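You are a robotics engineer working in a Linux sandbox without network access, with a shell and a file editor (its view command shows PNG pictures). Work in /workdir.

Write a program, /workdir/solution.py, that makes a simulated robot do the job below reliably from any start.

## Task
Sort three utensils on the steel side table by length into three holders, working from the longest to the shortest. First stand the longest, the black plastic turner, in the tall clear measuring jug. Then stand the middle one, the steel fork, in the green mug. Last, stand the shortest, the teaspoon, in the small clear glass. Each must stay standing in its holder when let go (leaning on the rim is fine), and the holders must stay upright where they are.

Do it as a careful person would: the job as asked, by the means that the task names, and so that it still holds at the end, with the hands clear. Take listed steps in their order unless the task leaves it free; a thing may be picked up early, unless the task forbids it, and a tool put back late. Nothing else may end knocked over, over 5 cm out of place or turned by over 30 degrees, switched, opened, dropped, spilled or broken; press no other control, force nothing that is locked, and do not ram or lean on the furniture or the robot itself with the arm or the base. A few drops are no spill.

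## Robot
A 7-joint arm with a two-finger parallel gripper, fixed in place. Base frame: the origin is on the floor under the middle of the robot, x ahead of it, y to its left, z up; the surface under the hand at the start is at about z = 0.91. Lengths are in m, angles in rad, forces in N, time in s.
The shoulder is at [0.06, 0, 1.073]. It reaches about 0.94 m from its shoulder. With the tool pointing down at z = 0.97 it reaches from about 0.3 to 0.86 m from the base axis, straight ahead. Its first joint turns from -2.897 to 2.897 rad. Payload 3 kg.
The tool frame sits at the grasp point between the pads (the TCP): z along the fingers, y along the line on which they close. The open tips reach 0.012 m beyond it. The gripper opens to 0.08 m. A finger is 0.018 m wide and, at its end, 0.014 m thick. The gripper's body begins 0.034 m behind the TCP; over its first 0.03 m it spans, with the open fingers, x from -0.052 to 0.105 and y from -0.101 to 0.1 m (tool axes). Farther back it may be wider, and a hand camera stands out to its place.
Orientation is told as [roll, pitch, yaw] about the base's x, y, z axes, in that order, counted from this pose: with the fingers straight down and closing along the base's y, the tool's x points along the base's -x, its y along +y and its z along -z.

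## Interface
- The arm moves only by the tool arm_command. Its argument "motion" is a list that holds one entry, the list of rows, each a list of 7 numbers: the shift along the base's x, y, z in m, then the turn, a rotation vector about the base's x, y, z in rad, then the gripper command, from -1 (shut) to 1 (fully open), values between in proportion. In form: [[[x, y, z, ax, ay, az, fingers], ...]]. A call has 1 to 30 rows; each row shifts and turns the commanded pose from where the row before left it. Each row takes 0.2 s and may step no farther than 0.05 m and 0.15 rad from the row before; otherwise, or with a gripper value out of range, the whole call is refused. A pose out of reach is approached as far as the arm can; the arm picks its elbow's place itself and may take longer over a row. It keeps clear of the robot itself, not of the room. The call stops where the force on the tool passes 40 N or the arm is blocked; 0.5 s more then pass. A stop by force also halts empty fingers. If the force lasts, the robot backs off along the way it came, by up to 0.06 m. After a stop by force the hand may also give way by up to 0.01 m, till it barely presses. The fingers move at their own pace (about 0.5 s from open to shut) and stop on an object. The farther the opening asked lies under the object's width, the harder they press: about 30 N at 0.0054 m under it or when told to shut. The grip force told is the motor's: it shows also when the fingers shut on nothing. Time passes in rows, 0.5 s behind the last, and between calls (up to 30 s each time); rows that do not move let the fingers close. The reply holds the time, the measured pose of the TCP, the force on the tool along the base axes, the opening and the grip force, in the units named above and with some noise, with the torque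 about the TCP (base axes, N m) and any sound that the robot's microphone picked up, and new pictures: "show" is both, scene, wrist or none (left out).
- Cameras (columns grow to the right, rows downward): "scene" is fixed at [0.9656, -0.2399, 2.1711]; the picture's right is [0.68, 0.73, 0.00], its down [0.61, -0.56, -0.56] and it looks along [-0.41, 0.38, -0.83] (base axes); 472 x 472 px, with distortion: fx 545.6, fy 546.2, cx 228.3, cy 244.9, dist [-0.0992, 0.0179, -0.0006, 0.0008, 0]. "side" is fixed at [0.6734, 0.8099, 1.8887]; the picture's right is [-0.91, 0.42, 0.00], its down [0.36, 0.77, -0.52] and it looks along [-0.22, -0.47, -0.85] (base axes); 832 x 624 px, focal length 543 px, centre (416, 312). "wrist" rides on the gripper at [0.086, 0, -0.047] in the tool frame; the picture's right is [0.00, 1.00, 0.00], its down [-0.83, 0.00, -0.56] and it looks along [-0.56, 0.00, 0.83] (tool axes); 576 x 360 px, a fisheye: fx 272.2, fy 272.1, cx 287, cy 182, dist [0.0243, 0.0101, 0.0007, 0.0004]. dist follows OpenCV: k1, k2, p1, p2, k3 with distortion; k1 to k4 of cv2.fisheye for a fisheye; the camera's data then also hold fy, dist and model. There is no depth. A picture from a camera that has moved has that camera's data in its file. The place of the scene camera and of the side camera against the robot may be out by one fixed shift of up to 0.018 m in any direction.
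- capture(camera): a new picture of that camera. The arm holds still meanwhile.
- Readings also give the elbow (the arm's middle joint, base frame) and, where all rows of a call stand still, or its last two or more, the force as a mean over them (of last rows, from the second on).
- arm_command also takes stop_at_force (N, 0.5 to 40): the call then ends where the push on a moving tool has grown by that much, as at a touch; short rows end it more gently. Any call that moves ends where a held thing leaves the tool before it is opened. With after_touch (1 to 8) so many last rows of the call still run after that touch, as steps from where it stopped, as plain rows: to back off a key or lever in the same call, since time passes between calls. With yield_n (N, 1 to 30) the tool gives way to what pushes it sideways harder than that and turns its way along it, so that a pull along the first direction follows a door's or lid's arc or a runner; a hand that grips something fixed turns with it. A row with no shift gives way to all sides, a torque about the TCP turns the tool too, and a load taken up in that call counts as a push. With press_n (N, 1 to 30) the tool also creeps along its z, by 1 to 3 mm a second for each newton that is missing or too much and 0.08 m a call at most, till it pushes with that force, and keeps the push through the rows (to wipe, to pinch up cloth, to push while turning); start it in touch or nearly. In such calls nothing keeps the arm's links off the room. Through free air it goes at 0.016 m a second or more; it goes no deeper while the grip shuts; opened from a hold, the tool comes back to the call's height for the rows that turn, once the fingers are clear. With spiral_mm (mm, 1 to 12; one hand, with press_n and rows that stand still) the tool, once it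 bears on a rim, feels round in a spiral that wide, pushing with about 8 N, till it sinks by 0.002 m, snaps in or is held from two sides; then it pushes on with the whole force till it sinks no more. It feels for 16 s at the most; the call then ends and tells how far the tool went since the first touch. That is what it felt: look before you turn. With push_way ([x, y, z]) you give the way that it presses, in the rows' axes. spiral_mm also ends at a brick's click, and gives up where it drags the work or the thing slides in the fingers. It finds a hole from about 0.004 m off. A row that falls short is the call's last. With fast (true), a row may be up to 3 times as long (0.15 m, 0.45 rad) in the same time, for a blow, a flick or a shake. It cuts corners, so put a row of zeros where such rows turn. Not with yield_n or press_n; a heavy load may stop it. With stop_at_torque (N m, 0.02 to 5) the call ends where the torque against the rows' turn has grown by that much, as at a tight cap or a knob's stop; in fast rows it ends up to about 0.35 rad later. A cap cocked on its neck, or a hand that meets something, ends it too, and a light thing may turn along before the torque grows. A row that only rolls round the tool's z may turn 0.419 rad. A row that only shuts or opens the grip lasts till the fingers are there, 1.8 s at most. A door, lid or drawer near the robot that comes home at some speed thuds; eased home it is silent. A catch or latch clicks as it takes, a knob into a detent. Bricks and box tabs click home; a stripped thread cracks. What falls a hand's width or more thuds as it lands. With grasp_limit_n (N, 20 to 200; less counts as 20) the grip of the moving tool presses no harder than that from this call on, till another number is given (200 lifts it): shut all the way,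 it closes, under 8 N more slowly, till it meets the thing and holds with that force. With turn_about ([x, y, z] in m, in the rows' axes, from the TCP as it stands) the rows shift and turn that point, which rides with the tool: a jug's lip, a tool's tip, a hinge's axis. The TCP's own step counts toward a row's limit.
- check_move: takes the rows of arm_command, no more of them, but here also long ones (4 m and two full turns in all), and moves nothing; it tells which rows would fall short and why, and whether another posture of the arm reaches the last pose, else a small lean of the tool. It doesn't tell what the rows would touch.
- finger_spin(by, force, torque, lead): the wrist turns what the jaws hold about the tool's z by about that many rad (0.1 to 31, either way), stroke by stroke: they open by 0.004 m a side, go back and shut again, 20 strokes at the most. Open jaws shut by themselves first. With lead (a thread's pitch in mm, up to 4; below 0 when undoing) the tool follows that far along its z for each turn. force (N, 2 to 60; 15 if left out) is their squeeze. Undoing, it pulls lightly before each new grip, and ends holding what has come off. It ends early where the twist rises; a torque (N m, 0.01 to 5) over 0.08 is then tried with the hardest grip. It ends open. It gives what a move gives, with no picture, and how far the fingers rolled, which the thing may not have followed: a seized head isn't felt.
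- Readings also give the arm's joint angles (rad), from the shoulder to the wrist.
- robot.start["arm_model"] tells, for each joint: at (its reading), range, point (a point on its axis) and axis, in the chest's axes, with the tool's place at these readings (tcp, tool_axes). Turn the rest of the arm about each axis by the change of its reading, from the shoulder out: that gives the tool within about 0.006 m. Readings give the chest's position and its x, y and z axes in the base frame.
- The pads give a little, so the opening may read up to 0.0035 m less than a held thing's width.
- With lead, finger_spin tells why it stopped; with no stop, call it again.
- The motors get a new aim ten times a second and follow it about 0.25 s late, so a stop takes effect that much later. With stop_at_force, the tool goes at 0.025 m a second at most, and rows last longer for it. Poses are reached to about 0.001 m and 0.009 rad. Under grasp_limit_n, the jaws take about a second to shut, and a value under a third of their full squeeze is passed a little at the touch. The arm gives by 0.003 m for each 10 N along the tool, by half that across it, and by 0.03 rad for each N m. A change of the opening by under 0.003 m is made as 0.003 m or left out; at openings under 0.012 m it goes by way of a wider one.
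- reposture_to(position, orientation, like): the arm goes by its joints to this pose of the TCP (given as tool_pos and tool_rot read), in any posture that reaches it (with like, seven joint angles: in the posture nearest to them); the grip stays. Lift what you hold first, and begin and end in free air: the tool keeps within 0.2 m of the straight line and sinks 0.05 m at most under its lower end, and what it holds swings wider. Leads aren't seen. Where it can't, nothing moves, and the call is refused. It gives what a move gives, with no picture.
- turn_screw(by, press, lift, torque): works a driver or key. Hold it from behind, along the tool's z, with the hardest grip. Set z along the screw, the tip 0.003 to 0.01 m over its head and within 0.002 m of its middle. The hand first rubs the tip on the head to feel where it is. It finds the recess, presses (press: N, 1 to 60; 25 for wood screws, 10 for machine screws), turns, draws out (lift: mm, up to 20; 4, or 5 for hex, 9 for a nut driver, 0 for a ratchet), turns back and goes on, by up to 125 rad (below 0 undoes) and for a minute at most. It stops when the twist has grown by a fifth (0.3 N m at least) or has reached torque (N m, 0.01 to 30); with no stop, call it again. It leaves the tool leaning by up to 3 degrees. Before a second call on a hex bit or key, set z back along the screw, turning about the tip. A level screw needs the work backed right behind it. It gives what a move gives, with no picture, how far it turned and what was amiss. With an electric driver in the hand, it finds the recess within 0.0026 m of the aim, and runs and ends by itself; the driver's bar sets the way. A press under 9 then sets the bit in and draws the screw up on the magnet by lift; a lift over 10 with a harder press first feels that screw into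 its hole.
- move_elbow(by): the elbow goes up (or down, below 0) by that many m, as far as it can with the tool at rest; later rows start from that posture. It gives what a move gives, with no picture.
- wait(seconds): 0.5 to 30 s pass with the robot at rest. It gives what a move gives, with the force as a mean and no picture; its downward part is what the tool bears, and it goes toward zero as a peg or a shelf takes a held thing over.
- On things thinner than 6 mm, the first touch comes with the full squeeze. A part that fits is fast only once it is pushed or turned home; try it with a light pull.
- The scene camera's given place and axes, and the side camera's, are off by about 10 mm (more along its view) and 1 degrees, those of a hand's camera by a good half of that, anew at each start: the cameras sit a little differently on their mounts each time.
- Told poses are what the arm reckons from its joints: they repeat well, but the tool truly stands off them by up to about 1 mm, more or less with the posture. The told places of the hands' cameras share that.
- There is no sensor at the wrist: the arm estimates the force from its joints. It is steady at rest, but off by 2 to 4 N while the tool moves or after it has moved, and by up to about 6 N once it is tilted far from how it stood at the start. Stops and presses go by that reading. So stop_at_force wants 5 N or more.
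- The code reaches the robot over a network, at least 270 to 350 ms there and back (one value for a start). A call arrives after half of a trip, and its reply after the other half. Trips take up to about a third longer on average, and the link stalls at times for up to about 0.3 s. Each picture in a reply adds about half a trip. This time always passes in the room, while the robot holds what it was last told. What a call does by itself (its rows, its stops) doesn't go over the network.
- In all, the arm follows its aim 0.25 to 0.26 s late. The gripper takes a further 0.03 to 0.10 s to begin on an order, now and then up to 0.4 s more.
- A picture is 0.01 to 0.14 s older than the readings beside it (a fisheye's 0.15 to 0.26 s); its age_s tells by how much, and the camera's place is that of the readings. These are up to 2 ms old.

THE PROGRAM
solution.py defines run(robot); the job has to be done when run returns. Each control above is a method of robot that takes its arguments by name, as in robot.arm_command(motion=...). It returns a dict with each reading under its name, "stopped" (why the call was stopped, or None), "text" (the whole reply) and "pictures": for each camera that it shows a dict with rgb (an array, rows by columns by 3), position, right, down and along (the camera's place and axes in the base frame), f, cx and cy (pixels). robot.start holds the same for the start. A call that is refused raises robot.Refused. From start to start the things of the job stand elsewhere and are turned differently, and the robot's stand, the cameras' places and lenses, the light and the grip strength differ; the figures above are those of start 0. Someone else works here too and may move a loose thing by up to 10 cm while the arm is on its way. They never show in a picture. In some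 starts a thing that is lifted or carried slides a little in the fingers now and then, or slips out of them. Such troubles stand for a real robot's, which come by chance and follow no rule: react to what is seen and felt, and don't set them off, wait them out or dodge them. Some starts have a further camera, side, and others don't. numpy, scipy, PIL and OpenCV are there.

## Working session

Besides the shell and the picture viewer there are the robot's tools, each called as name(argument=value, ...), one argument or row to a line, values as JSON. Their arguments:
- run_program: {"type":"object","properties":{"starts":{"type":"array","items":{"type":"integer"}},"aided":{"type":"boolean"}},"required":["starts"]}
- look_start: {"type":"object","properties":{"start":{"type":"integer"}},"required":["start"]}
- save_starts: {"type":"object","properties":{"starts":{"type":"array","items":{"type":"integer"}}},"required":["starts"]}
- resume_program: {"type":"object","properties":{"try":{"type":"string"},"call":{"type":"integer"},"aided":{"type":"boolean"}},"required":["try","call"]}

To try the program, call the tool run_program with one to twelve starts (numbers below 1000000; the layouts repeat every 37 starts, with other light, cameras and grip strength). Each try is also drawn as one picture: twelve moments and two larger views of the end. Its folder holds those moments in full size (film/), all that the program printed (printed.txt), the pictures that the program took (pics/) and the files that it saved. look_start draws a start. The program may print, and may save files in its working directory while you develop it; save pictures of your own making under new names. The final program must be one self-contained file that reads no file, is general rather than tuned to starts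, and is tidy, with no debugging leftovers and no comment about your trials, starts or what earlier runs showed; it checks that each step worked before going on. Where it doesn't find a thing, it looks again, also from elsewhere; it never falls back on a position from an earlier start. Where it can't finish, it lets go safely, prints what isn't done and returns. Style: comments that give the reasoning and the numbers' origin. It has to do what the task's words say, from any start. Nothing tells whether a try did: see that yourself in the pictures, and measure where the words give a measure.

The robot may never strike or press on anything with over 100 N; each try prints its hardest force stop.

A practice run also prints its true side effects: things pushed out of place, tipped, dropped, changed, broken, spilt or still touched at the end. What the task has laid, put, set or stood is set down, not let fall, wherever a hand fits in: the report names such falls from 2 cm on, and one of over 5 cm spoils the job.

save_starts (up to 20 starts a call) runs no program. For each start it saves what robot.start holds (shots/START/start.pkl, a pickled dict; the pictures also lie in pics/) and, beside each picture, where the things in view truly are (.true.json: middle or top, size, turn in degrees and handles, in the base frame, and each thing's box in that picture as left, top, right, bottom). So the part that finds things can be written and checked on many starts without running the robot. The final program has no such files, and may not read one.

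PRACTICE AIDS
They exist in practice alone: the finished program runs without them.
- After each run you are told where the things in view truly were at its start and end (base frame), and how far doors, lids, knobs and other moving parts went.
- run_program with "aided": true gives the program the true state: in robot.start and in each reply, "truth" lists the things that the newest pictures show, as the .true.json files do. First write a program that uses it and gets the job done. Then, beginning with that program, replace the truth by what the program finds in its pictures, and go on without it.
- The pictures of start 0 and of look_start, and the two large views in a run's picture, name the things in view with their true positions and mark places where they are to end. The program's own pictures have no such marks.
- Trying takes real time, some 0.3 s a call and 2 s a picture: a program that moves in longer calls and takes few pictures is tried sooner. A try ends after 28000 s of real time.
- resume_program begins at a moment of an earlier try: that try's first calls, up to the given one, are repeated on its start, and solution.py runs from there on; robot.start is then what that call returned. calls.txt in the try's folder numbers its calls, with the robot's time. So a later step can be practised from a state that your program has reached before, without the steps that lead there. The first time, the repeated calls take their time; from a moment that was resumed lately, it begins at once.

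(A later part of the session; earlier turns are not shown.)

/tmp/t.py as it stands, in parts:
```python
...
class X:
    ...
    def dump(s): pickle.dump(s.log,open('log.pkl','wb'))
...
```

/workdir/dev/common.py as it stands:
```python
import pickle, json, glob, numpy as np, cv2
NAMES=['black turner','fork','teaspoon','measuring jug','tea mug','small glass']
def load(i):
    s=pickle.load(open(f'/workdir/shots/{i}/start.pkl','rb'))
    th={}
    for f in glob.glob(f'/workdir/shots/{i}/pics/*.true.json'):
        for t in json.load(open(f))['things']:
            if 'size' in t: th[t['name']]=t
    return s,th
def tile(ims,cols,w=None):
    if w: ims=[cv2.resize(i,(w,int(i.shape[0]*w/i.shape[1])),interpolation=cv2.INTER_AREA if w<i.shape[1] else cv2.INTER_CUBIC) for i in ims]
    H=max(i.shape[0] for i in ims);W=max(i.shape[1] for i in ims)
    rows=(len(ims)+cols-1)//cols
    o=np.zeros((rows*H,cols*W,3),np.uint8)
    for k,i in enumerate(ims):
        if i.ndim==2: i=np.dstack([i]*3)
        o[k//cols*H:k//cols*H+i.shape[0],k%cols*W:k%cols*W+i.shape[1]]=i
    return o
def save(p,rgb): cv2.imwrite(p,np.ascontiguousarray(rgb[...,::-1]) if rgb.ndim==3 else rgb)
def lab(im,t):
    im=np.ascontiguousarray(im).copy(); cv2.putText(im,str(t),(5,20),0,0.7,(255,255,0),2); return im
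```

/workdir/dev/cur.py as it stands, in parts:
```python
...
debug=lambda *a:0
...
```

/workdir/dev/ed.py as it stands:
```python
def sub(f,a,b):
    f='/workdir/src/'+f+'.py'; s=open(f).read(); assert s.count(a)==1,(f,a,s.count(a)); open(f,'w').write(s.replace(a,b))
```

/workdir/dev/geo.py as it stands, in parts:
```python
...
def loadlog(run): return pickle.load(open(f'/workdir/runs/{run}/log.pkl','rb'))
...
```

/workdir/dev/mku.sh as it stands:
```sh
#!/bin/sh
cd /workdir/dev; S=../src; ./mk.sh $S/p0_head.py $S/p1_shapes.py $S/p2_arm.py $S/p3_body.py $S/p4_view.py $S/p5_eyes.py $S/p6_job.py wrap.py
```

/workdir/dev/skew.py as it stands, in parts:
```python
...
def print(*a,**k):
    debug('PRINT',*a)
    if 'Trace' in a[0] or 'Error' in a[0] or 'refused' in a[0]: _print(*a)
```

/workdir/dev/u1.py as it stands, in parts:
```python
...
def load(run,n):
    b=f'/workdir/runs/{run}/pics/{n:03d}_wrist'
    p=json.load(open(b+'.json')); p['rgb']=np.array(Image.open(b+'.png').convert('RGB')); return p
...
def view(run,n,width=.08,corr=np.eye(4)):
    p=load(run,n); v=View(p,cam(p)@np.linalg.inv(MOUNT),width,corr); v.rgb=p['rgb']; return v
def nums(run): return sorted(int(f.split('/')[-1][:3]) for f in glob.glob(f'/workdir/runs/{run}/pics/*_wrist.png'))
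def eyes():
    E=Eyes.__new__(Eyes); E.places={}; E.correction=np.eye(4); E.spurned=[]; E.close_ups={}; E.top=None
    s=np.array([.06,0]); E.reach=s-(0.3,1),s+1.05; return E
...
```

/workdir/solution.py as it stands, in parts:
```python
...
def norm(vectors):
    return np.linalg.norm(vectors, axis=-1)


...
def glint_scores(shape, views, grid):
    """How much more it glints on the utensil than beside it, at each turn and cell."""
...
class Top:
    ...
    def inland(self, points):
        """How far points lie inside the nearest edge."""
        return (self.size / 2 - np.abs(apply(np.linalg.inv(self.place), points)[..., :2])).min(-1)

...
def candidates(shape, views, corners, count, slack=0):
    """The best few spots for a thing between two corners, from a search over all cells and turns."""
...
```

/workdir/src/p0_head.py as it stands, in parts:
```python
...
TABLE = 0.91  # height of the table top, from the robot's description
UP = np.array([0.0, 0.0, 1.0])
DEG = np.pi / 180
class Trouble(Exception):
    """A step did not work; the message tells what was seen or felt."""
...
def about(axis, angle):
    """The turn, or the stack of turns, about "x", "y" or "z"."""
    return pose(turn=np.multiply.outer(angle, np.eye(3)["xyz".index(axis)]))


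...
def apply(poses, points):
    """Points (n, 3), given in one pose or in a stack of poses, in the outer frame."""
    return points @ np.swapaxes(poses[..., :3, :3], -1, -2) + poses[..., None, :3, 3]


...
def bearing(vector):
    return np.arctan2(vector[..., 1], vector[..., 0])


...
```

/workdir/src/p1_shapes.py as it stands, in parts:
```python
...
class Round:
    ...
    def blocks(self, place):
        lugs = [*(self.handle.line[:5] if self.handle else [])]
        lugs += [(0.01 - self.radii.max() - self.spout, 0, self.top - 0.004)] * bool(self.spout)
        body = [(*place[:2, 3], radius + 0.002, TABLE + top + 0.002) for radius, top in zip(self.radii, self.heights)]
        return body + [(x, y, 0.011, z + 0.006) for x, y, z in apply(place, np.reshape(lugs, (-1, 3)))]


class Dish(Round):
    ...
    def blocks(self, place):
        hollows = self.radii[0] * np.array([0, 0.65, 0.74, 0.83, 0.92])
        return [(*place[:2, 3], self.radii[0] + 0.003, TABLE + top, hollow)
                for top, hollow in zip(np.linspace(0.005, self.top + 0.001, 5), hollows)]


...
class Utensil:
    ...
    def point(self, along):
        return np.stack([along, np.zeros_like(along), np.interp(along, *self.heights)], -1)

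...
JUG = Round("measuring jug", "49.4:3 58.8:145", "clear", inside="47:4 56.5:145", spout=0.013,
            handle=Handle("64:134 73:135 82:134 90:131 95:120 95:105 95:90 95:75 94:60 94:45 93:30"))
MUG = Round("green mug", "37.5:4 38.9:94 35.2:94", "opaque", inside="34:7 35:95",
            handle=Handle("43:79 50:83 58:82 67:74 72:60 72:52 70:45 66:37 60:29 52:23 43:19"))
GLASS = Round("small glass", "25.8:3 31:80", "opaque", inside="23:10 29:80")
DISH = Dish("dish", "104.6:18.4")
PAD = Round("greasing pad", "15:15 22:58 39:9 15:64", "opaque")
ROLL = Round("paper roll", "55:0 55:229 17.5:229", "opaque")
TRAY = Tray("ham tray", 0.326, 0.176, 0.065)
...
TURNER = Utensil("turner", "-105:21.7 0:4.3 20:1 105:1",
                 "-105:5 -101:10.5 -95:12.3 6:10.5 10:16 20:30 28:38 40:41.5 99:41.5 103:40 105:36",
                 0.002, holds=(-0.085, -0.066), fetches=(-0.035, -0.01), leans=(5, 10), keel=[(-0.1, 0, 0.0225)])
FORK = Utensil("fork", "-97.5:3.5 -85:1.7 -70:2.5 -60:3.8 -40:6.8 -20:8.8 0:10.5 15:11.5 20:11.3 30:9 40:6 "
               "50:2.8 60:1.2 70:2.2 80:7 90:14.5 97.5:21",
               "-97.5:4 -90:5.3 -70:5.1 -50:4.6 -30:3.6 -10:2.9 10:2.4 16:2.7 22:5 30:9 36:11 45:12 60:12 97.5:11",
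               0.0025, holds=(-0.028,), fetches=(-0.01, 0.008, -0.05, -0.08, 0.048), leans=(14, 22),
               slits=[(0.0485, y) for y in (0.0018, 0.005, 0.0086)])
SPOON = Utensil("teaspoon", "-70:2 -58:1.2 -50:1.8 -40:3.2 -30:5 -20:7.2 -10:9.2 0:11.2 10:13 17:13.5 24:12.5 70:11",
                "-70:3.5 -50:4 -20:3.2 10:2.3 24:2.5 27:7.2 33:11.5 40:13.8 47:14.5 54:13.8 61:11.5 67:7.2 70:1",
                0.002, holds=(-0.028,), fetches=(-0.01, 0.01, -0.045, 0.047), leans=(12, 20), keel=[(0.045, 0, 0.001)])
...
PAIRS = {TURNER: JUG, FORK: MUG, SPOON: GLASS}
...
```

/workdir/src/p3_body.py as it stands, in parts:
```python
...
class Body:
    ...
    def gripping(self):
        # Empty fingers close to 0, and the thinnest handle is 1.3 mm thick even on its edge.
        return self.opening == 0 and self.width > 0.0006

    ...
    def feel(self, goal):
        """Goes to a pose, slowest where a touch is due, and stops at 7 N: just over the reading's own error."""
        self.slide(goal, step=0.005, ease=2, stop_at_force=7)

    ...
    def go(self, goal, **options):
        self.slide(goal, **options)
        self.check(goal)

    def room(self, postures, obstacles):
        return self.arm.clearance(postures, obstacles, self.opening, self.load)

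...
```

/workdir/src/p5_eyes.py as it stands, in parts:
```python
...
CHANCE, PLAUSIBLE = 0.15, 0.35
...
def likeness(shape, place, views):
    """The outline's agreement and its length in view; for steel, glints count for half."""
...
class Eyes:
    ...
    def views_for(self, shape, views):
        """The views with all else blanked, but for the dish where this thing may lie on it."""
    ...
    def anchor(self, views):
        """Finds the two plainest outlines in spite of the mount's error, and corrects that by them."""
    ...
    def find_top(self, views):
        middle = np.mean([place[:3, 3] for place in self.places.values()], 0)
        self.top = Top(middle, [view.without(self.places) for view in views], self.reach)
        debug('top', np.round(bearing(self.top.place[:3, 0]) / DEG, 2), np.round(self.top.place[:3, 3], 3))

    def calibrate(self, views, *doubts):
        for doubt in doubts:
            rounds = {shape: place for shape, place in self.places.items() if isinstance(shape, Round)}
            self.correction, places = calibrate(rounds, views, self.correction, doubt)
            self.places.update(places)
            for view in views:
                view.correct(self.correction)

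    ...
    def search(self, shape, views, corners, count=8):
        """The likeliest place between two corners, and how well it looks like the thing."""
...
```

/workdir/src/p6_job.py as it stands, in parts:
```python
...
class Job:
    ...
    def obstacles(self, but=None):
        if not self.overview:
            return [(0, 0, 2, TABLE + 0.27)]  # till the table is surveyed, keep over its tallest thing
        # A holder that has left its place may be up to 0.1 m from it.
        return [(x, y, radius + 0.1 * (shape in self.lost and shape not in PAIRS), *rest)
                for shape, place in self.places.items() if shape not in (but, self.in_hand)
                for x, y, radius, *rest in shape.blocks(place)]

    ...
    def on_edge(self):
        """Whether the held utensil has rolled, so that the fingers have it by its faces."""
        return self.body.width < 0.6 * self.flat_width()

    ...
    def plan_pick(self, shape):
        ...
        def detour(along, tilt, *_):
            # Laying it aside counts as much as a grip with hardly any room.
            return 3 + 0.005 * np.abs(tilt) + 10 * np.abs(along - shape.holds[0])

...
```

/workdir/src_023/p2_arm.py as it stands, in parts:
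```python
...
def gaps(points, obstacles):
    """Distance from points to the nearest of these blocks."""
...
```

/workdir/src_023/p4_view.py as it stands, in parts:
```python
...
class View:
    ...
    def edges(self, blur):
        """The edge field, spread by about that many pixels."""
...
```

```bash
cd /workdir/dev; cat > u4.py <<'EOF'
from u1 import *
import os
runs=sorted(os.path.basename(d) for b in ('022','023','031','033') for d in glob.glob(f'/workdir/runs/{b}_start*'))
k=int(sys.argv[1]); out={}
for run in runs[k::2]:
    N=nums(run); E=eyes(); V=[view(run,n) for n in N[:6]]; bulky=(MUG, DISH, JUG, GLASS, ROLL, TRAY, PAD); sh={}
    for sweep in (0,1):
        if sweep: V+=[view(run,n,corr=E.correction) for n in N[6:11]]
        E.anchor(V)
        for shape in bulky:
            if shape not in E.places:
                place,share=E.search(shape,V,E.reach); sh[shape.name[-4:]+str(sweep)]=round(float(share),2)
                if share>2*CHANCE: E.places[shape]=place
        if len(E.places)==len(bulky): break
    V+=[view(run,n,corr=E.correction) for n in N[len(V):len(V)+3]]
    E.calibrate(V,.005,.001,0); E.find_top(V)
    loc=lambda s:(np.linalg.inv(E.top.place)@E.places[s])[:2,3] if s in E.places else None
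    print(run,len(V),'dish',loc(DISH),'tray',loc(TRAY),'roll',loc(ROLL),'pad',loc(PAD),{a:b for a,b in sh.items() if b<.42},flush=True)
    out[run]=dict(n=len(V),corr=E.correction,places={s.name:p for s,p in E.places.items()},top=E.top.place)
pickle.dump(out,open(f'u4_{k}.pkl','wb'))
EOF
export OMP_NUM_THREADS=1; (timeout 570 python u4.py 0 > o0.txt 2>&1 &  timeout 570 python u4.py 1 > o1.txt 2>&1; wait); cat o0.txt o1.txt | sort
```

```text
022_start200 9 dish [-0.201  0.24 ] tray [-0.143  0.49 ] roll [ 0.191 -0.465] pad [0.209 0.374] {' pad0': 0.4}
022_start201 9 dish [-0.203  0.239] tray [-0.148  0.488] roll [ 0.144 -0.427] pad [0.208 0.373] {}
022_start202 9 dish [-0.203  0.237] tray [-0.144  0.487] roll [ 0.186 -0.5  ] pad [0.206 0.371] {}
022_start203 9 dish [-0.204  0.234] tray [-0.17   0.485] roll [ 0.299 -0.43 ] pad [0.206 0.368] {' pad0': 0.41}
022_start204 9 dish [-0.204  0.237] tray [-0.142  0.489] roll [ 0.127 -0.43 ] pad [0.207 0.371] {}
022_start205 9 dish [-0.202  0.236] tray [-0.143  0.489] roll [ 0.187 -0.464] pad [0.21  0.371] {}
022_start206 9 dish [-0.202  0.241] tray [-0.413  0.296] roll [ 0.191 -0.52 ] pad [0.208 0.376] {}
022_start207 9 dish [-0.202  0.239] tray [-0.145  0.492] roll [ 0.157 -0.425] pad [0.209 0.376] {}
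022_start208 9 dish [-0.201  0.24 ] tray [-0.142  0.49 ] roll [ 0.272 -0.425] pad [0.209 0.374] {}
022_start209 9 dish [-0.204  0.238] tray [-0.144  0.489] roll [ 0.224 -0.426] pad [0.206 0.372] {}
022_start210 9 dish [-0.202  0.238] tray [-0.413  0.276] roll [ 0.271 -0.425] pad [0.208 0.374] {}
022_start211 9 dish [-0.2    0.238] tray [-0.141  0.487] roll [ 0.19 -0.37] pad [0.208 0.371] {}
023_start212 9 dish [-0.203  0.237] tray [-0.146  0.488] roll [ 0.187 -0.393] pad [0.207 0.371] {}
023_start213 9 dish [-0.202  0.243] tray [-0.141  0.494] roll [ 0.268 -0.425] pad [0.211 0.377] {}
023_start214 9 dish [-0.203  0.24 ] tray [-0.167  0.492] roll [ 0.266 -0.425] pad [0.208 0.374] {}
023_start215 9 dish [-0.203  0.238] tray [-0.147  0.489] roll [ 0.187 -0.483] pad [0.207 0.372] {' jug0': 0.41, ' pad0': 0.4}
023_start216 9 dish [-0.201  0.241] tray [-0.138  0.49 ] roll [ 0.272 -0.427] pad [0.211 0.375] {}
023_start217 9 dish [-0.202  0.235] tray [-0.145  0.486] roll [ 0.271 -0.427] pad [0.207 0.37 ] {}
023_start218 9 dish [-0.202  0.238] tray [-0.145  0.488] roll [-1.03  -0.209] pad [0.209 0.369] {'roll0': 0.32}
023_start219 9 dish [-0.202  0.24 ] tray [-0.144  0.491] roll [ 0.286 -0.425] pad [0.209 0.373] {}
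023_start220 9 dish [-0.201  0.239] tray [-0.144  0.49 ] roll [ 0.187 -0.492] pad [0.21  0.373] {' pad0': 0.39}
023_start221 9 dish [-0.203  0.242] tray [-0.145  0.494] roll [ 0.186 -0.457] pad [0.208 0.376] {}
023_start222 9 dish [-0.202  0.236] tray [-0.142  0.487] roll [ 0.142 -0.431] pad [0.211 0.37 ] {}
023_start223 9 dish [-0.203  0.241] tray [-0.145  0.492] roll [ 0.272 -0.423] pad [0.208 0.376] {}
031_start224 9 dish [-0.203  0.243] tray [-0.146  0.499] roll [ 0.187 -0.494] pad [0.208 0.377] {}
031_start225 9 dish [-0.202  0.24 ] tray [-0.147  0.493] roll [ 0.246 -0.427] pad [0.207 0.372] {}
031_start226 9 dish [-0.2    0.238] tray [-0.141  0.49 ] roll [ 0.153 -0.427] pad [0.21  0.371] {' pad0': 0.4}
031_start227 9 dish [-0.203  0.241] tray [-0.146  0.492] roll [ 0.188 -0.49 ] pad [0.208 0.375] {}
031_start228 9 dish [-0.2   0.24] tray [-0.411  0.304] roll [ 0.187 -0.372] pad [0.212 0.373] {}
031_start229 9 dish [-0.201  0.238] tray [-0.142  0.49 ] roll [ 0.189 -0.518] pad [0.211 0.372] {}
031_start230 9 dish [-0.2    0.239] tray [-0.414  0.267] roll [ 0.19  -0.525] pad [0.212 0.373] {}
031_start231 9 dish [-0.204  0.238] tray [-0.145  0.49 ] roll [ 0.186 -0.393] pad [0.207 0.372] {}
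031_start232 9 dish [-0.202  0.235] tray [-0.142  0.487] roll [ 0.243 -0.43 ] pad [0.208 0.368] {}
031_start233 9 dish [-0.203  0.243] tray [-0.147  0.492] roll [ 0.187 -0.499] pad [0.207 0.377] {' pad0': 0.41}
031_start234 9 dish [-0.202  0.237] tray [-0.145  0.487] roll [ 0.264 -0.427] pad [0.208 0.373] {}
031_start235 9 dish [-0.2    0.239] tray [-0.141  0.488] roll [ 0.133 -0.425] pad [0.21  0.372] {}
033_start236 9 dish [-0.2   0.24] tray [-0.141  0.494] roll [ 0.253 -0.425] pad [0.211 0.375] {}
033_start237 9 dish [-0.201  0.241] tray [-0.14   0.489] roll [ 0.189 -0.464] pad [0.209 0.374] {' pad0': 0.38}
033_start238 9 dish [-0.201  0.242] tray [-0.411  0.276] roll [ 0.146 -0.424] pad [0.21  0.376] {}
033_start239 9 dish [-0.203  0.236] tray [-0.149  0.488] roll [ 0.189 -0.5  ] pad [0.207 0.372] {}
033_start240 9 dish [-0.203  0.242] tray [-0.145  0.493] roll [ 0.299 -0.424] pad [0.207 0.375] {}
033_start241 9 dish [-0.203  0.236] tray [-0.144  0.486] roll [ 0.128 -0.428] pad [0.206 0.37 ] {}
033_start242 9 dish [-0.202  0.236] tray [-0.144  0.488] roll [ 0.188 -0.462] pad [0.207 0.37 ] {}
033_start243 9 dish [-0.204  0.237] tray [-0.148  0.486] roll [ 0.189 -0.525] pad [0.205 0.373] {' pad0': 0.4}
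033_start244 9 dish [-0.201  0.241] tray [-0.141  0.49 ] roll [ 0.154 -0.424] pad [0.21  0.374] {' pad0': 0.39}
033_start245 9 dish [-0.201  0.236] tray [-0.142  0.486] roll [ 0.272 -0.43 ] pad [0.209 0.369] {}
033_start246 9 dish [-0.204  0.242] tray [-0.144  0.493] roll [ 0.223 -0.423] pad [0.207 0.376] {' pad0': 0.36}
033_start247 9 dish [-0.203  0.236] tray [-0.144  0.486] roll [ 0.267 -0.429] pad [0.207 0.371] {}
```

```bash
cd /workdir; cp -r src src_031; cat dev/ed.py; grep -n "def candidates" -A18 src/p4_view.py; grep -n "def survey" -A26 src/p6_job.py; grep -n "candidates(\|find_top\|self.top" src/*.py; ls dev/sv | wc -l; ls dev/sv | tr '\n' ' '
```

```text
def sub(f,a,b):
    f='/workdir/src/'+f+'.py'; s=open(f).read(); assert s.count(a)==1,(f,a,s.count(a)); open(f,'w').write(s.replace(a,b))
280:def candidates(shape, views, corners, count, slack=0):
281-    """The best few spots for a thing between two corners, from a search over all cells and turns."""
282-    grid = grid_between(*corners)
283-    scores = edge_scores(shape, views, grid, slack)
284-    if shape in STEEL:
285-        # Its edges are faint and its glints fade on a bright top, but little else has both.
286-        scores = np.clip(scores, 0, None) ** 0.4 * glint_scores(shape, views, grid)
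287-    spots = []
288-    for _ in range(count):
289-        turn, row, column = np.unravel_index(scores.argmax(), scores.shape)
290-        spots.append(pose(grid[row, column], shape.turns[turn] * UP))
291-        # The next one must lie 24 mm off, or be turned by 30 degrees.
292-        alike = np.cos(np.subtract(shape.turns, shape.turns[turn])) > np.cos(30 * DEG)
293-        scores[alike, max(row - 6, 0):row + 7, max(column - 6, 0):column + 7] = -np.inf
294-    return spots
295-
296-
297-def contrast(shape, place, views):
298-    """For each of a utensil's parts, how much more it glints on that part than beside it."""
191:    def survey(self):
192-        """Maps the table.  A second sweep, farther out and between the first one's stops, follows at need."""
193-        views, bulky = [self.eyes.first], (MUG, DISH, JUG, GLASS, ROLL, TRAY, PAD)
194-        for bearings, radius in (((-70, -35, 0, 35, 70), 0.5), ((-55, -18, 18, 55, 90), 0.62)):
195-            views += self.sweep(bearings, radius)
196-            self.eyes.anchor(views)
197-            for shape in bulky:
198-                if shape not in self.places:
199-                    place, share = self.eyes.search(shape, views, self.eyes.reach)
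200-                    if share > 2 * CHANCE:
201-                        self.places[shape] = place
202-            if len(self.places) == len(bulky):
203-                break
204-        for holder in PAIRS.values():
205-            if holder not in self.places:
206-                raise Trouble(f"the {holder.name} is nowhere to be seen")
207-        views += self.look_across()
208-        self.eyes.calibrate(views, 0.005, 0.001, 0)
209-        for holder in PAIRS.values():
210-            self.eyes.turn_handle(holder, views)
211-        self.eyes.find_top(views)
212-        self.overview, self.lost = views, set(PAIRS)
213-
214-    def find(self, shape):
215-        """Looks for a thing on the table, and takes a match only once a close look has borne it out.
216-
217-        It begins with the survey's pictures, or with new ones round the thing's last place; after
src/p1_shapes.py:56:        self.top = self.heights.max()
src/p1_shapes.py:77:        lugs += [(0.01 - self.radii.max() - self.spout, 0, self.top - 0.004)] * bool(self.spout)
src/p1_shapes.py:88:                for top, hollow in zip(np.linspace(0.005, self.top + 0.001, 5), hollows)]
src/p1_shapes.py:95:        self.name, self.half, self.top = name, np.array([length, width]) / 2, top
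src/p1_shapes.py:108:        return [(x, y, radius, TABLE + self.top) for points, radius in ((middles, width + 0.004), (corners, 0.033))
src/p4_view.py:280:def candidates(shape, views, corners, count, slack=0):
src/p5_eyes.py:39:        self.top = None
src/p5_eyes.py:60:        return [view.without(others, self.top.border if shape in STEEL else None) for view in views]
src/p5_eyes.py:68:            self.places[shape] = candidates(shape, views, self.reach, 1, slack=0.009)[0] @ shape.rests[0]
src/p5_eyes.py:75:    def find_top(self, views):
src/p5_eyes.py:77:        self.top = Top(middle, [view.without(self.places) for view in views], self.reach)
src/p5_eyes.py:78:        debug('top', np.round(bearing(self.top.place[:3, 0]) / DEG, 2), np.round(self.top.place[:3, 3], 3))
src/p5_eyes.py:109:                  for spot in candidates(shape, views, corners, count)]
src/p6_job.py:211:        self.eyes.find_top(views)
42
012_start11.pkl 012_start13.pkl 012_start15.pkl 012_start16.pkl 012_start2.pkl 012_start4.pkl 012_start5.pkl 012_start9.pkl 013_start17.pkl 013_start19.pkl 013_start21.pkl 013_start22.pkl 013_start23.pkl 013_start24.pkl 014_start0.pkl 016_start25.pkl 016_start26.pkl 016_start27.pkl 016_start28.pkl 016_start29.pkl 016_start30.pkl 016_start31.pkl 016_start32.pkl 016_start33.pkl 016_start34.pkl 016_start36.pkl 018_start104.pkl 018_start37.pkl 018_start38.pkl 018_start40.pkl 018_start43.pkl 018_start45.pkl 018_start47.pkl 018_start49.pkl 018_start51.pkl 018_start55.pkl 018_start57.pkl 018_start67.pkl 019_start41.pkl 019_start42.pkl 019_start53.pkl 019_start92.pkl 
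```

```bash
cd /workdir/dev; sed -n 60,80p ../src/p5_eyes.py; sed -n 58,64p ../solution.py; python - <<'EOF'
from ed import sub
sub('p4_view','''def candidates(shape, views, corners, count, slack=0):
    """The best few spots for a thing between two corners, from a search over all cells and turns."""
''','''def candidates(shape, views, corners, count, top=None, slack=0):
    """The best few spots for a thing between two corners, from a search over all cells and turns."""
''')
sub('p4_view','''glint_scores(shape, views, grid)
    spots = []
''','''glint_scores(shape, views, grid)
    if top:
        scores[:, top.inland(grid) < 0] = -np.inf  # the room beyond the table is full of likely outlines
    spots = []
''')
sub('p5_eyes','for spot in candidates(shape, views, corners, count)]','for spot in candidates(shape, views, corners, count, self.top)]')
sub('p5_eyes','''        self.calibrate(views, 0.008, 0.001)
''','''        self.calibrate(views, 0.008, 0.001)
        self.find_top(views)
''')
sub('p5_eyes','''    def calibrate(self, views, *doubts):
''','''    def find_all(self, shapes, views):
        """Searches the whole top for these things; tells whether each has a place now."""
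        for shape in shapes:
            place, share = self.search(shape, views, self.top.corners)
            if share > 2 * CHANCE:
                self.places[shape] = place
        return all(shape in self.places for shape in shapes)

    def calibrate(self, views, *doubts):
''')
sub('p6_job','''        views, bulky = [self.eyes.first], (MUG, DISH, JUG, GLASS, ROLL, TRAY, PAD)
''','''        views, scenery = [self.eyes.first], (ROLL, TRAY, PAD)
''')
sub('p6_job','''            for shape in bulky:
                if shape not in self.places:
                    place, share = self.eyes.search(shape, views, self.eyes.reach)
                    if share > 2 * CHANCE:
                        self.places[shape] = place
            if len(self.places) == len(bulky):
                break
''','''            missing = [shape for shape in (MUG, DISH, JUG, GLASS, *scenery) if shape not in self.places]
            if self.eyes.find_all(missing, views):
                break
''')
sub('p6_job','''        self.eyes.find_top(views)
        self.overview''','''        self.eyes.find_top(views)
        self.eyes.find_all(scenery, views)  # it gets no close look later, so all views are used for it
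        self.overview''')
EOF
cat > u5.py <<'EOF'
from u1 import *
import os
runs=sorted(os.path.basename(d) for b in ('022','023','031','033') for d in glob.glob(f'/workdir/runs/{b}_start*'))
k=int(sys.argv[1]); old={**pickle.load(open('u4_0.pkl','rb')),**pickle.load(open('u4_1.pkl','rb'))}
for run in runs[k::2]:
    N=nums(run); E=eyes(); V=[view(run,n) for n in N[:6]]; sc=(ROLL,TRAY,PAD); t=time.process_time()
    E.anchor(V); top0=E.top.place
    ok=E.find_all([s for s in (MUG,DISH,JUG,GLASS,*sc) if s not in E.places],V); first=dict(E.places); t1=time.process_time()-t
    V+=[view(run,n,corr=E.correction) for n in N[6:9]]; t=time.process_time()
    E.calibrate(V,.005,.001,0); E.find_top(V); E.find_all(sc,V); t2=time.process_time()-t
    loc=lambda s,P:(np.linalg.inv(E.top.place)@P[s])[:2,3] if s in P else None
    d=max(norm((E.places[s]-old[run]['places'][s.name])[:2,3]) for s in (MUG,DISH,JUG,GLASS))
    print(run[4:],'ok' if ok else 'SWEEP2','top0 off %.3f'%norm((top0-E.top.place)[:2,3]),'holders d %.4f'%d,'tray',loc(TRAY,first),loc(TRAY,E.places),'roll',loc(ROLL,E.places),'pad',loc(PAD,E.places),np.array([likeness(s,E.places[s],E.views_for(s,V))[0] for s in sc if s in E.places]).round(2),'%.0f %.0f s'%(t1,t2),flush=True)
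EOF
export OMP_NUM_THREADS=1; (timeout 570 python u5.py 0 > o0.txt 2>&1 &  timeout 570 python u5.py 1 > o1.txt 2>&1; wait); cat o0.txt o1.txt | sort
```

```text
        return [view.without(others, self.top.border if shape in STEEL else None) for view in views]

    # -------------------------------- the first map

    def anchor(self, views):
        """Finds the two plainest outlines in spite of the mount's error, and corrects that by them."""
        self.places.clear()
        for shape in (MUG, DISH):
            self.places[shape] = candidates(shape, views, self.reach, 1, slack=0.009)[0] @ shape.rests[0]
        self.calibrate(views, 0.008, 0.001)
        for shape in (MUG, DISH):
            debug('anchor', shape.name, np.round(agreement(shape, self.places[shape], views), 2))
            if agreement(shape, self.places[shape], views)[0] < PLAUSIBLE:
                del self.places[shape]

    def find_top(self, views):
        middle = np.mean([place[:3, 3] for place in self.places.values()], 0)
        self.top = Top(middle, [view.without(self.places) for view in views], self.reach)
        debug('top', np.round(bearing(self.top.place[:3, 0]) / DEG, 2), np.round(self.top.place[:3, 3], 3))

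    def calibrate(self, views, *doubts):


def apply(poses, points):
    """Points (n, 3), given in one pose or in a stack of poses, in the outer frame."""
    return points @ np.swapaxes(poses[..., :3, :3], -1, -2) + poses[..., None, :3, 3]


start200 ok top0 off 0.002 holders d 0.0000 tray [-0.143  0.49 ] [-0.143  0.491] roll [ 0.191 -0.465] pad [0.209 0.374] [0.71 0.57 0.42] 8 8 s
start201 ok top0 off 0.002 holders d 0.0000 tray [-0.148  0.488] [-0.144  0.491] roll [ 0.144 -0.427] pad [0.208 0.373] [0.71 0.51 0.49] 7 8 s
start202 ok top0 off 0.006 holders d 0.0000 tray [-0.144  0.487] [-0.144  0.488] roll [ 0.186 -0.5  ] pad [0.206 0.37 ] [0.69 0.55 0.47] 7 7 s
start203 ok top0 off 0.002 holders d 0.0001 tray [-0.171  0.485] [-0.144  0.484] roll [ 0.298 -0.43 ] pad [0.206 0.368] [0.72 0.57 0.43] 7 8 s
start204 ok top0 off 0.003 holders d 0.0000 tray [-0.142  0.489] [-0.144  0.487] roll [ 0.127 -0.429] pad [0.206 0.371] [0.64 0.55 0.48] 7 8 s
start205 ok top0 off 0.001 holders d 0.0000 tray [-0.143  0.489] [-0.142  0.487] roll [ 0.187 -0.463] pad [0.209 0.37 ] [0.69 0.58 0.5 ] 7 8 s
start206 ok top0 off 0.004 holders d 0.0001 tray [-0.144  0.493] [-0.145  0.492] roll [ 0.186 -0.521] pad [0.208 0.375] [0.73 0.52 0.5 ] 7 8 s
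start207 ok top0 off 0.001 holders d 0.0000 tray [-0.146  0.492] [-0.143  0.491] roll [ 0.157 -0.425] pad [0.209 0.375] [0.69 0.55 0.46] 7 8 s
start208 ok top0 off 0.001 holders d 0.0000 tray [-0.142  0.49 ] [-0.142  0.49 ] roll [ 0.271 -0.425] pad [0.209 0.374] [0.72 0.6  0.45] 7 9 s
start209 ok top0 off 0.003 holders d 0.0000 tray [-0.144  0.489] [-0.144  0.49 ] roll [ 0.223 -0.426] pad [0.205 0.372] [0.71 0.5  0.46] 7 8 s
start210 ok top0 off 0.005 holders d 0.0000 tray [-0.142  0.485] [-0.144  0.488] roll [ 0.266 -0.428] pad [0.207 0.371] [0.73 0.51 0.49] 8 8 s
start211 ok top0 off 0.003 holders d 0.0000 tray [-0.141  0.487] [-0.143  0.485] roll [ 0.19 -0.37] pad [0.208 0.371] [0.73 0.49 0.48] 7 8 s
start212 ok top0 off 0.004 holders d 0.0000 tray [-0.146  0.488] [-0.144  0.487] roll [ 0.188 -0.393] pad [0.207 0.371] [0.7  0.55 0.47] 7 8 s
start213 ok top0 off 0.001 holders d 0.0000 tray [-0.141  0.494] [-0.141  0.493] roll [ 0.267 -0.425] pad [0.211 0.377] [0.64 0.49 0.48] 7 7 s
start214 ok top0 off 0.002 holders d 0.0000 tray [-0.167  0.492] [-0.143  0.492] roll [ 0.266 -0.425] pad [0.208 0.374] [0.64 0.53 0.45] 7 7 s
start215 ok top0 off 0.006 holders d 0.0000 tray [-0.147  0.489] [-0.143  0.488] roll [ 0.186 -0.483] pad [0.207 0.372] [0.72 0.57 0.4 ] 7 8 s
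start216 ok top0 off 0.004 holders d 0.0000 tray [-0.138  0.49 ] [-0.141  0.491] roll [ 0.272 -0.427] pad [0.21  0.374] [0.64 0.51 0.45] 6 8 s
start217 ok top0 off 0.004 holders d 0.0001 tray [-0.145  0.486] [-0.142  0.486] roll [ 0.271 -0.427] pad [0.207 0.37 ] [0.72 0.58 0.42] 6 8 s
start218 ok top0 off 0.004 holders d 0.0001 tray [-0.148  0.49 ] [-0.144  0.49 ] roll [ 0.192 -0.534] pad [0.207 0.374] [0.72 0.51 0.49] 7 7 s
start219 ok top0 off 0.006 holders d 0.0000 tray [-0.144  0.491] [-0.142  0.49 ] roll [ 0.286 -0.425] pad [0.209 0.373] [0.7  0.58 0.51] 7 8 s
start220 ok top0 off 0.006 holders d 0.0000 tray [-0.144  0.49 ] [-0.141  0.489] roll [ 0.187 -0.491] pad [0.21  0.373] [0.72 0.51 0.42] 7 8 s
start221 ok top0 off 0.005 holders d 0.0000 tray [-0.145  0.494] [-0.144  0.493] roll [ 0.186 -0.457] pad [0.208 0.376] [0.76 0.57 0.45] 7 8 s
start222 ok top0 off 0.009 holders d 0.0000 tray [-0.141  0.488] [-0.142  0.487] roll [ 0.142 -0.431] pad [0.21 0.37] [0.67 0.57 0.48] 7 10 s
start223 ok top0 off 0.006 holders d 0.0000 tray [-0.145  0.492] [-0.145  0.492] roll [ 0.272 -0.423] pad [0.208 0.376] [0.7  0.48 0.49] 7 9 s
start224 ok top0 off 0.010 holders d 0.0001 tray [-0.146  0.499] [-0.143  0.495] roll [ 0.187 -0.494] pad [0.208 0.377] [0.7  0.56 0.47] 8 8 s
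start225 ok top0 off 0.005 holders d 0.0000 tray [-0.147  0.493] [-0.143  0.491] roll [ 0.246 -0.427] pad [0.207 0.373] [0.73 0.56 0.45] 8 8 s
start226 ok top0 off 0.003 holders d 0.0000 tray [-0.141  0.49 ] [-0.14  0.49] roll [ 0.153 -0.427] pad [0.21  0.371] [0.68 0.52 0.44] 7 8 s
start227 ok top0 off 0.009 holders d 0.0000 tray [-0.146  0.492] [-0.144  0.492] roll [ 0.187 -0.49 ] pad [0.208 0.375] [0.72 0.55 0.46] 8 8 s
start228 ok top0 off 0.005 holders d 0.0000 tray [-0.147  0.491] [-0.144  0.491] roll [ 0.187 -0.37 ] pad [0.208 0.375] [0.67 0.53 0.44] 8 12 s
start229 ok top0 off 0.002 holders d 0.0001 tray [-0.142  0.49 ] [-0.142  0.49 ] roll [ 0.19  -0.519] pad [0.211 0.372] [0.68 0.53 0.46] 7 11 s
start230 ok top0 off 0.001 holders d 0.0000 tray [-0.145  0.492] [-0.143  0.491] roll [ 0.187 -0.525] pad [0.209 0.372] [0.77 0.54 0.47] 9 10 s
start231 ok top0 off 0.003 holders d 0.0000 tray [-0.145  0.49 ] [-0.144  0.489] roll [ 0.186 -0.392] pad [0.207 0.372] [0.68 0.56 0.46] 10 9 s
start232 ok top0 off 0.006 holders d 0.0000 tray [-0.142  0.487] [-0.143  0.486] roll [ 0.242 -0.43 ] pad [0.208 0.368] [0.71 0.56 0.48] 7 9 s
start233 ok top0 off 0.012 holders d 0.0000 tray [-0.147  0.492] [-0.144  0.493] roll [ 0.187 -0.499] pad [0.208 0.377] [0.69 0.58 0.44] 8 10 s
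start234 ok top0 off 0.002 holders d 0.0000 tray [-0.145  0.487] [-0.144  0.488] roll [ 0.264 -0.427] pad [0.209 0.373] [0.69 0.55 0.44] 9 9 s
start235 ok top0 off 0.002 holders d 0.0000 tray [-0.141  0.488] [-0.141  0.49 ] roll [ 0.133 -0.425] pad [0.21  0.372] [0.71 0.52 0.44] 9 10 s
start236 ok top0 off 0.006 holders d 0.0000 tray [-0.141  0.49 ] [-0.141  0.488] roll [ 0.254 -0.428] pad [0.211 0.371] [0.66 0.48 0.46] 10 9 s
start237 ok top0 off 0.001 holders d 0.0000 tray [-0.14   0.489] [-0.142  0.492] roll [ 0.189 -0.464] pad [0.209 0.374] [0.69 0.56 0.43] 8 9 s
start238 ok top0 off 0.002 holders d 0.0000 tray [-0.146  0.489] [-0.144  0.491] roll [ 0.143 -0.427] pad [0.208 0.373] [0.71 0.56 0.48] 8 9 s
start239 ok top0 off 0.000 holders d 0.0000 tray [-0.149  0.488] [-0.146  0.487] roll [ 0.189 -0.5  ] pad [0.207 0.372] [0.69 0.5  0.43] 7 8 s
start240 ok top0 off 0.004 holders d 0.0000 tray [-0.145  0.493] [-0.144  0.492] roll [ 0.298 -0.423] pad [0.207 0.375] [0.72 0.58 0.48] 7 8 s
start241 ok top0 off 0.003 holders d 0.0000 tray [-0.144  0.486] [-0.144  0.486] roll [ 0.127 -0.428] pad [0.206 0.37 ] [0.75 0.62 0.48] 8 10 s
start242 ok top0 off 0.001 holders d 0.0000 tray [-0.144  0.488] [-0.143  0.486] roll [ 0.188 -0.462] pad [0.207 0.37 ] [0.69 0.57 0.47] 8 8 s
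start243 ok top0 off 0.005 holders d 0.0000 tray [-0.148  0.486] [-0.147  0.487] roll [ 0.189 -0.525] pad [0.205 0.373] [0.74 0.56 0.42] 7 7 s
start244 ok top0 off 0.000 holders d 0.0000 tray [-0.141  0.49 ] [-0.141  0.49 ] roll [ 0.154 -0.424] pad [0.21  0.374] [0.74 0.56 0.42] 7 8 s
start245 ok top0 off 0.004 holders d 0.0000 tray [-0.142  0.486] [-0.141  0.486] roll [ 0.272 -0.43 ] pad [0.209 0.369] [0.66 0.61 0.46] 7 8 s
start246 ok top0 off 0.002 holders d 0.0000 tray [-0.144  0.493] [-0.143  0.494] roll [ 0.223 -0.424] pad [0.207 0.376] [0.71 0.55 0.4 ] 7 8 s
start247 ok top0 off 0.002 holders d 0.0000 tray [-0.144  0.486] [-0.143  0.487] roll [ 0.267 -0.429] pad [0.207 0.371] [0.67 0.59 0.47] 7 7 s
```

```bash
cd /workdir/dev; cat wrap.py | head -60; sed -n 1,25p geo.py; cat > u6.py <<'EOF'
from cur import *
import os
for d in sorted(glob.glob('/workdir/runs/0[123]*_start*')):
    run=os.path.basename(d)
    try: L=loadlog(run)
    except Exception as e: continue
    if not L: continue
    pos=L[0][2]['tool_pos']; w=L[0][2]['grip_width']; out=[]
    for i,(n,k,o) in enumerate(L):
        if n=='arm_command' and k.get('stop_at_force')==7 and k['motion'][0][0][6]==-1:
            rows=np.array(k['motion'][0]); goal=pos[2]+rows[:,2].sum()
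            if goal<TABLE+.04: out.append('%d:%.0f%s'%(i,1e3*(o['tool_pos'][2]-goal),'s' if o.get('stopped') else ''))
        if 'tool_pos' in o: pos=o['tool_pos']
    if out: print(run,*out,end=' | ')
EOF
export OMP_NUM_THREADS=1; timeout 500 python u6.py
```

```text
import pickle, time, traceback
LOG=[]
np.set_printoptions(suppress=True)
def debug(*a):
    with open('debug.txt','a') as f: _print(len(LOG)-1,*a,file=f)
class Rec:
    def __init__(s,r): s._r=r; s.start=r.start; s.Refused=r.Refused; LOG.append(('start',{},r.start))
    def __getattr__(s,n):
        def f(**k):
            o=getattr(s._r,n)(**k); LOG.append((n,k,o)); return o
        return f
_run=run
_print=print
def print(*a,**k):
    if not k: debug('PRINT',*a)
    _print(*a,**k)
def run(robot):
    t=time.process_time()
    try: _run(Rec(robot))
    except Exception: print(traceback.format_exc()[-350:])
    finally:
        debug('cpu',round(time.process_time()-t)); pickle.dump(LOG,open('log.pkl','wb'))
import numpy as np, cv2, pickle
from scipy.spatial.transform import Rotation as Rot
from scipy.optimize import least_squares
Z=np.array([0,0,1.])
class Cam:
    def __init__(s,p,corr=None):
        s.p=p; s.rgb=p['rgb']; s.set(corr)
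    def set(s,corr):
        p=s.p; R=np.c_[p['right'],p['down'],p['along']]; R=Rot.from_matrix(R).as_matrix(); c=np.array(p['position'],float)
        if corr is not None: c=c+R@corr[:3]; R=R@Rot.from_rotvec(corr[3:]).as_matrix()
        s.R,s.c=R,c; return s
    def proj(s,P):
        p=s.p; X=(np.asarray(P)-s.c)@s.R; r=np.hypot(X[...,0],X[...,1])+1e-12; d=p.get('dist')
        if p.get('model')=='fisheye':
            t=np.arctan2(r,X[...,2]); k=t*(1+d[0]*t**2+d[1]*t**4+d[2]*t**6+d[3]*t**8)/r; x,y=X[...,0]*k,X[...,1]*k
        else:
            x,y=X[...,0]/X[...,2],X[...,1]/X[...,2]
            if d is not None:
                r2=x*x+y*y; k=1+d[0]*r2+d[1]*r2**2+d[4]*r2**3
                x,y=x*k+2*d[2]*x*y+d[3]*(r2+2*x*x),y*k+d[2]*(r2+2*y*y)+2*d[3]*x*y
        return np.stack([p['cx']+p['f']*x,p['cy']+p.get('fy',p['f'])*y],-1)
    def ray(s,uv):
        p=s.p; uv=np.array(uv,float).reshape(-1,1,2); K=np.array([[p['f'],0,p['cx']],[0,p.get('fy',p['f']),p['cy']],[0,0,1]])
        n=cv2.fisheye.undistortPoints(uv,K,np.array(p['dist'])) if p.get('model')=='fisheye' else cv2.undistortPoints(uv,K,p.get('dist'))
        n=n.reshape(-1,2); return np.c_[n,np.ones(len(n))]@s.R.T
011_start0 56:-0 103:0 | 011_start7 60:0 145:0 | 012_start11 58:0 | 012_start13 57:0 | 012_start15 54:0 101:0 | 012_start16 60:-1 | 012_start2 59:0 | 012_start4 59:0 | 012_start5 60:0 | 012_start9 70:-0 163:1 | 013_start17 80:1 | 013_start19 94:1 | 013_start2 59:-0 140:1 | 013_start21 73:1 | 013_start22 57:0 | 013_start23 57:0 138:0 | 013_start24 57:-1 | 013_start5 60:0 227:0 | 016_start25 63:1 193:-0 | 016_start26 57:1 | 016_start27 57:1 162:0 | 016_start28 72:2 | 016_start29 75:0 | 016_start30 93:1 | 016_start32 59:0 166:0 | 016_start33 71:-0 198:0 | 016_start34 59:-0 174:-0 | 016_start36 57:1 | 017_start25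 52:0 84:0 105:-0 | 017_start30 73:0 126:1s 186:0 | 017_start33 130:1 | 018_start104 176:1 | 018_start37 57:0 107:0 | 018_start38 58:1 151:0 | 018_start40 69:0 147:0 | 018_start43 55:-0 81:1 104:1 | 018_start45 59:0 | 018_start47 59:-0 114:0 165:-0 | 018_start49 60:1 140:0s | 018_start51 61:0 | 018_start57 103:0 | 018_start67 131:1 | 019_start39 121:-0 | 019_start41 59:0 | 019_start42 115:-0 526:0 | 019_start44 62:0 147:1 | 019_start46 61:-0 138:0 | 019_start48 59:-0 | 019_start50 61:-0 | 019_start52 55:1 100:0 | 019_start53 74:-0 149:-0 | 019_start54 59:0 | 019_start55 77:2 167:2 | 019_start92 74:1 183:2s | 020_start112 58:1 136:0 | 020_start122 59:1 | 020_start129 57:0 | 020_start141 141:2 | 020_start42 61:1 128:0 180:-0 | 020_start56 65:1 | 020_start58 57:0 | 020_start59 54:1 | 020_start60 58:1 164:1 | 020_start79 60:-0 | 020_start84 56:1 107:0 183:0 | 020_start85 60:1 136:-0 | 021_start116 60:1 141:0 | 021_start153 60:0 127:0 170:-0 | 021_start62 64:1 144:0 | 021_start63 58:0 | 021_start64 56:1 142:1 | 021_start65 54:1 | 021_start66 55:1 | 021_start69 60:1 143:1 | 021_start70 70:0 | 021_start79 60:1 157:0 171:5s | 024_start223 58:1 | 028_start223 12:13s 36:-0 49:0 113:0 126:0 139:-0 152:0 165:0 178:1 191:0 204:0 217:1 230:0 243:0 256:1 269:0 282:2 295:1 308:1 321:0 334:0 347:0 377:0 390:1 403:0 416:0 429:0 442:0 455:1 468:0 481:0 494:1 507:1 520:0 533:0 546:0 559:-0 572:-0 585:0 598:-0 611:1 | 029_start223 12:16s 102:0 | 030_start200 66:1 138:2 211:-0 | 030_start207 64:1 124:2 180:-0 | 030_start210 59:1 122:0 178:0 | 030_start212 63:1 195:1 259:2s | 
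```

```bash
cd /workdir/dev; grep -n "def lay_aside" -A44 ../src/p6_job.py | tail -24; python - <<'EOF'
from ed import sub
sub('p6_job','''def lifts(tools, drawn_back=0):
''','''def shove_cost(shape, lying, along, skew, obstacles):
    """Skewed jaws swing the utensil into their line as they shut, and it shoves what is in its way."""
    pivots = apply(lying, shape.point(along))[:, None]
    arms = apply(lying, shape.edges[::3]) - pivots
    gap = np.min([gaps(pivots + apply(about("z", share * skew * DEG), arms), obstacles) for share in (0.3, 0.6, 1)], 0)
    shove = (norm(arms) * (gap < 0.004)).max(1) * np.abs(skew) * DEG
    return np.where(shove > 0.03, np.inf, 150 * shove)  # a last resort, and well under the 50 mm allowed


def lifts(tools, drawn_back=0):
''')
sub('p6_job','''        def detour(along, tilt, *_):
            # Laying it aside counts as much as a grip with hardly any room.
            return 3 + 0.005 * np.abs(tilt) + 10 * np.abs(along - shape.holds[0])
''','''        def detour(along, tilt, _roll, skew, *_):
            # Laying it aside counts as much as a grip with hardly any room.
            return (3 + 0.005 * np.abs(tilt) + 10 * np.abs(along - shape.holds[0])
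                    + shove_cost(shape, lying, along, skew, self.obstacles(shape)))
''')
sub('p6_job','''        self.misses = []                      # grips that came to nothing, in the utensil's frame
''','''        self.misses = []                      # grips that came to nothing, in the utensil's frame
        self.bumps = []                       # blocks where something was felt that the map lacks
''')
sub('p6_job','''        return [(x, y, radius + 0.1 * (shape in self.lost and shape not in PAIRS), *rest)
                for shape, place in self.places.items() if shape not in (but, self.in_hand)
                for x, y, radius, *rest in shape.blocks(place)]
''','''        return self.bumps + [(x, y, radius + 0.1 * (shape in self.lost and shape not in PAIRS), *rest)
                             for shape, place in self.places.items() if shape not in (but, self.in_hand)
                             for x, y, radius, *rest in shape.blocks(place)]
''')
EOF
```

```text
365-                                       np.array([plan.cost for plan in regrips]), load=self.body.load)
366-        if not plans:
367-            raise Trouble(f"there is no free spot for the {shape.name}")
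368-        down, *way_down, _ = plans[0].tools
369-        debug('lay', len(spots), len(regrips), round(plans[0].cost, 2))
370-        self.arrive(plans[0])
371-        for tool in reversed(way_down):
372-            self.body.go(tool, stop_at_force=15)  # enough to swing it between the pads
373-        self.body.feel(down)
374-        debug('laid', self.body.stopped, np.round(1e3 * (self.body.tool[:3, 3] - down[:3, 3]), 1))
375-        if not self.body.gripping():
376-            raise Trouble(f"the {shape.name} slipped out of the fingers")
377-        if self.dangling or self.on_edge():
378-            self.lost.add(shape)  # it may tip over to either side
379-        spot = down @ self.held
380-        self.let_go()
381-        self.places[shape] = spot
382-        self.laid.append(shape)
383-        self.body.go(pose(0.08 * UP) @ down)
384-
385-    def let_go(self):
386-        """Opens by 8 mm a side, which frees the handle and keeps the fingers off things nearby."""
387-        width = self.body.width
388-        if self.in_hand:
```

```bash
cd /workdir/dev; python - <<'EOF'
from ed import sub
sub('p6_job','''        for tool in reversed(way_down):
            self.body.go(tool, stop_at_force=15)  # enough to swing it between the pads
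        self.body.feel(down)
        debug('laid', self.body.stopped, np.round(1e3 * (self.body.tool[:3, 3] - down[:3, 3]), 1))
        if not self.body.gripping():
            raise Trouble(f"the {shape.name} slipped out of the fingers")
        if self.dangling or self.on_edge():
''','''        try:
            for tool in reversed(way_down):
                self.body.go(tool, stop_at_force=15)  # enough to swing it between the pads
            self.body.feel(down)
            debug('laid', self.body.stopped, np.round(1e3 * (self.body.tool[:3, 3] - down[:3, 3]), 1))
            if not self.body.gripping():
                raise Trouble(f"the {shape.name} slipped out of the fingers")
            # Flat, it touches down within a few mm of the plan; askew, up to half its head's width sooner.
            askew = self.dangling or self.on_edge()
            if self.body.tool[2, 3] > down[2, 3] + 0.01 + askew * shape.half.max():
                raise Trouble(f"the {shape.name} met something over the table")
        except Trouble:
            if self.body.stopped and self.body.gripping():
                self.bumps += shape.blocks(self.body.tool @ self.held)
            raise
        if askew:
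''')
EOF
cat > u7.py <<'EOF'
from u1 import *
# the grip choice for start 238's turner, with the phantom tray and with the true one, old and new cost
P={k:v for k,v in {**pickle.load(open('u4_0.pkl','rb')),**pickle.load(open('u4_1.pkl','rb'))}['033_start238']['places'].items()}
L=loadlog('030_start200'); 
class R: start=L[0][2]
run='033_start238'; N=nums(run); V=[view(run,n) for n in N[:9]]
J=Job(R); E=J.eyes; E.anchor(V); E.find_all((JUG,GLASS,ROLL,TRAY,PAD),V); E.calibrate(V,.005,.001,0); J.overview=V
for s in (TURNER,FORK,SPOON): E.places[s],_=E.search(s,V,E.top.corners); print(s.name,E.places[s][:3,3],bearing(E.places[s][:3,0])/DEG)
true=E.places[TRAY]; real=shove_cost
for name,tray in (('true',true),('phantom',P['ham tray'])):
    for f in (real,lambda *a:0):
        shove_cost=f; E.places[TRAY]=tray; t=time.time()
        try: plan,o=J.plan_pick(TURNER); T=plan.tools[0]; print(name,f is real,'cost %.2f'%plan.cost,'skew %.0f'%((bearing(np.cross(T[:3,1],UP))-bearing(E.places[TURNER][:3,0]))/DEG%180),T[:3,3],T[:3,2],'%.1f s'%(time.time()-t))
        except Trouble as e: print(name,f is real,e)
E.places[TRAY]=true
for s in (TURNER,FORK,SPOON): print(s.name,real(s,E.places[s],np.full(5,s.holds[0]),np.array([-60,-25,0,25,60.]),J.obstacles(s)))
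EOF
export OMP_NUM_THREADS=1; python u7.py
```

```text
turner [0.116 0.359 0.918] 95.3872895027405
fork [0.62  0.365 0.91 ] -59.33073517291951
teaspoon [0.463 0.396 0.91 ] -11.333664106005953
true True cost 4.01 skew 0 [0.124 0.275 0.941] [ 0.054 -0.571 -0.819] 0.6 s
true False cost 4.01 skew 0 [0.124 0.275 0.941] [ 0.054 -0.571 -0.819] 0.5 s
phantom True cost 6.34 skew 0 [0.122 0.294 0.946] [-0.088 -0.584 -0.807] 0.7 s
phantom False cost 6.34 skew 0 [0.122 0.294 0.946] [-0.088 -0.584 -0.807] 0.7 s
turner [inf inf  0. inf inf]
fork [ 0.  0.  0.  0. inf]
teaspoon [inf  0.  0.  0.  0.]
```

```bash
cd /workdir/dev; ./mku.sh; cat >> ../solution.py <<'EOF'
_survey=Job.survey
def survey(self):
    _survey(self); self.places.pop(TRAY)
Job.survey=survey
EOF
python -m py_compile ../solution.py && echo ok
```

```text
ok
```

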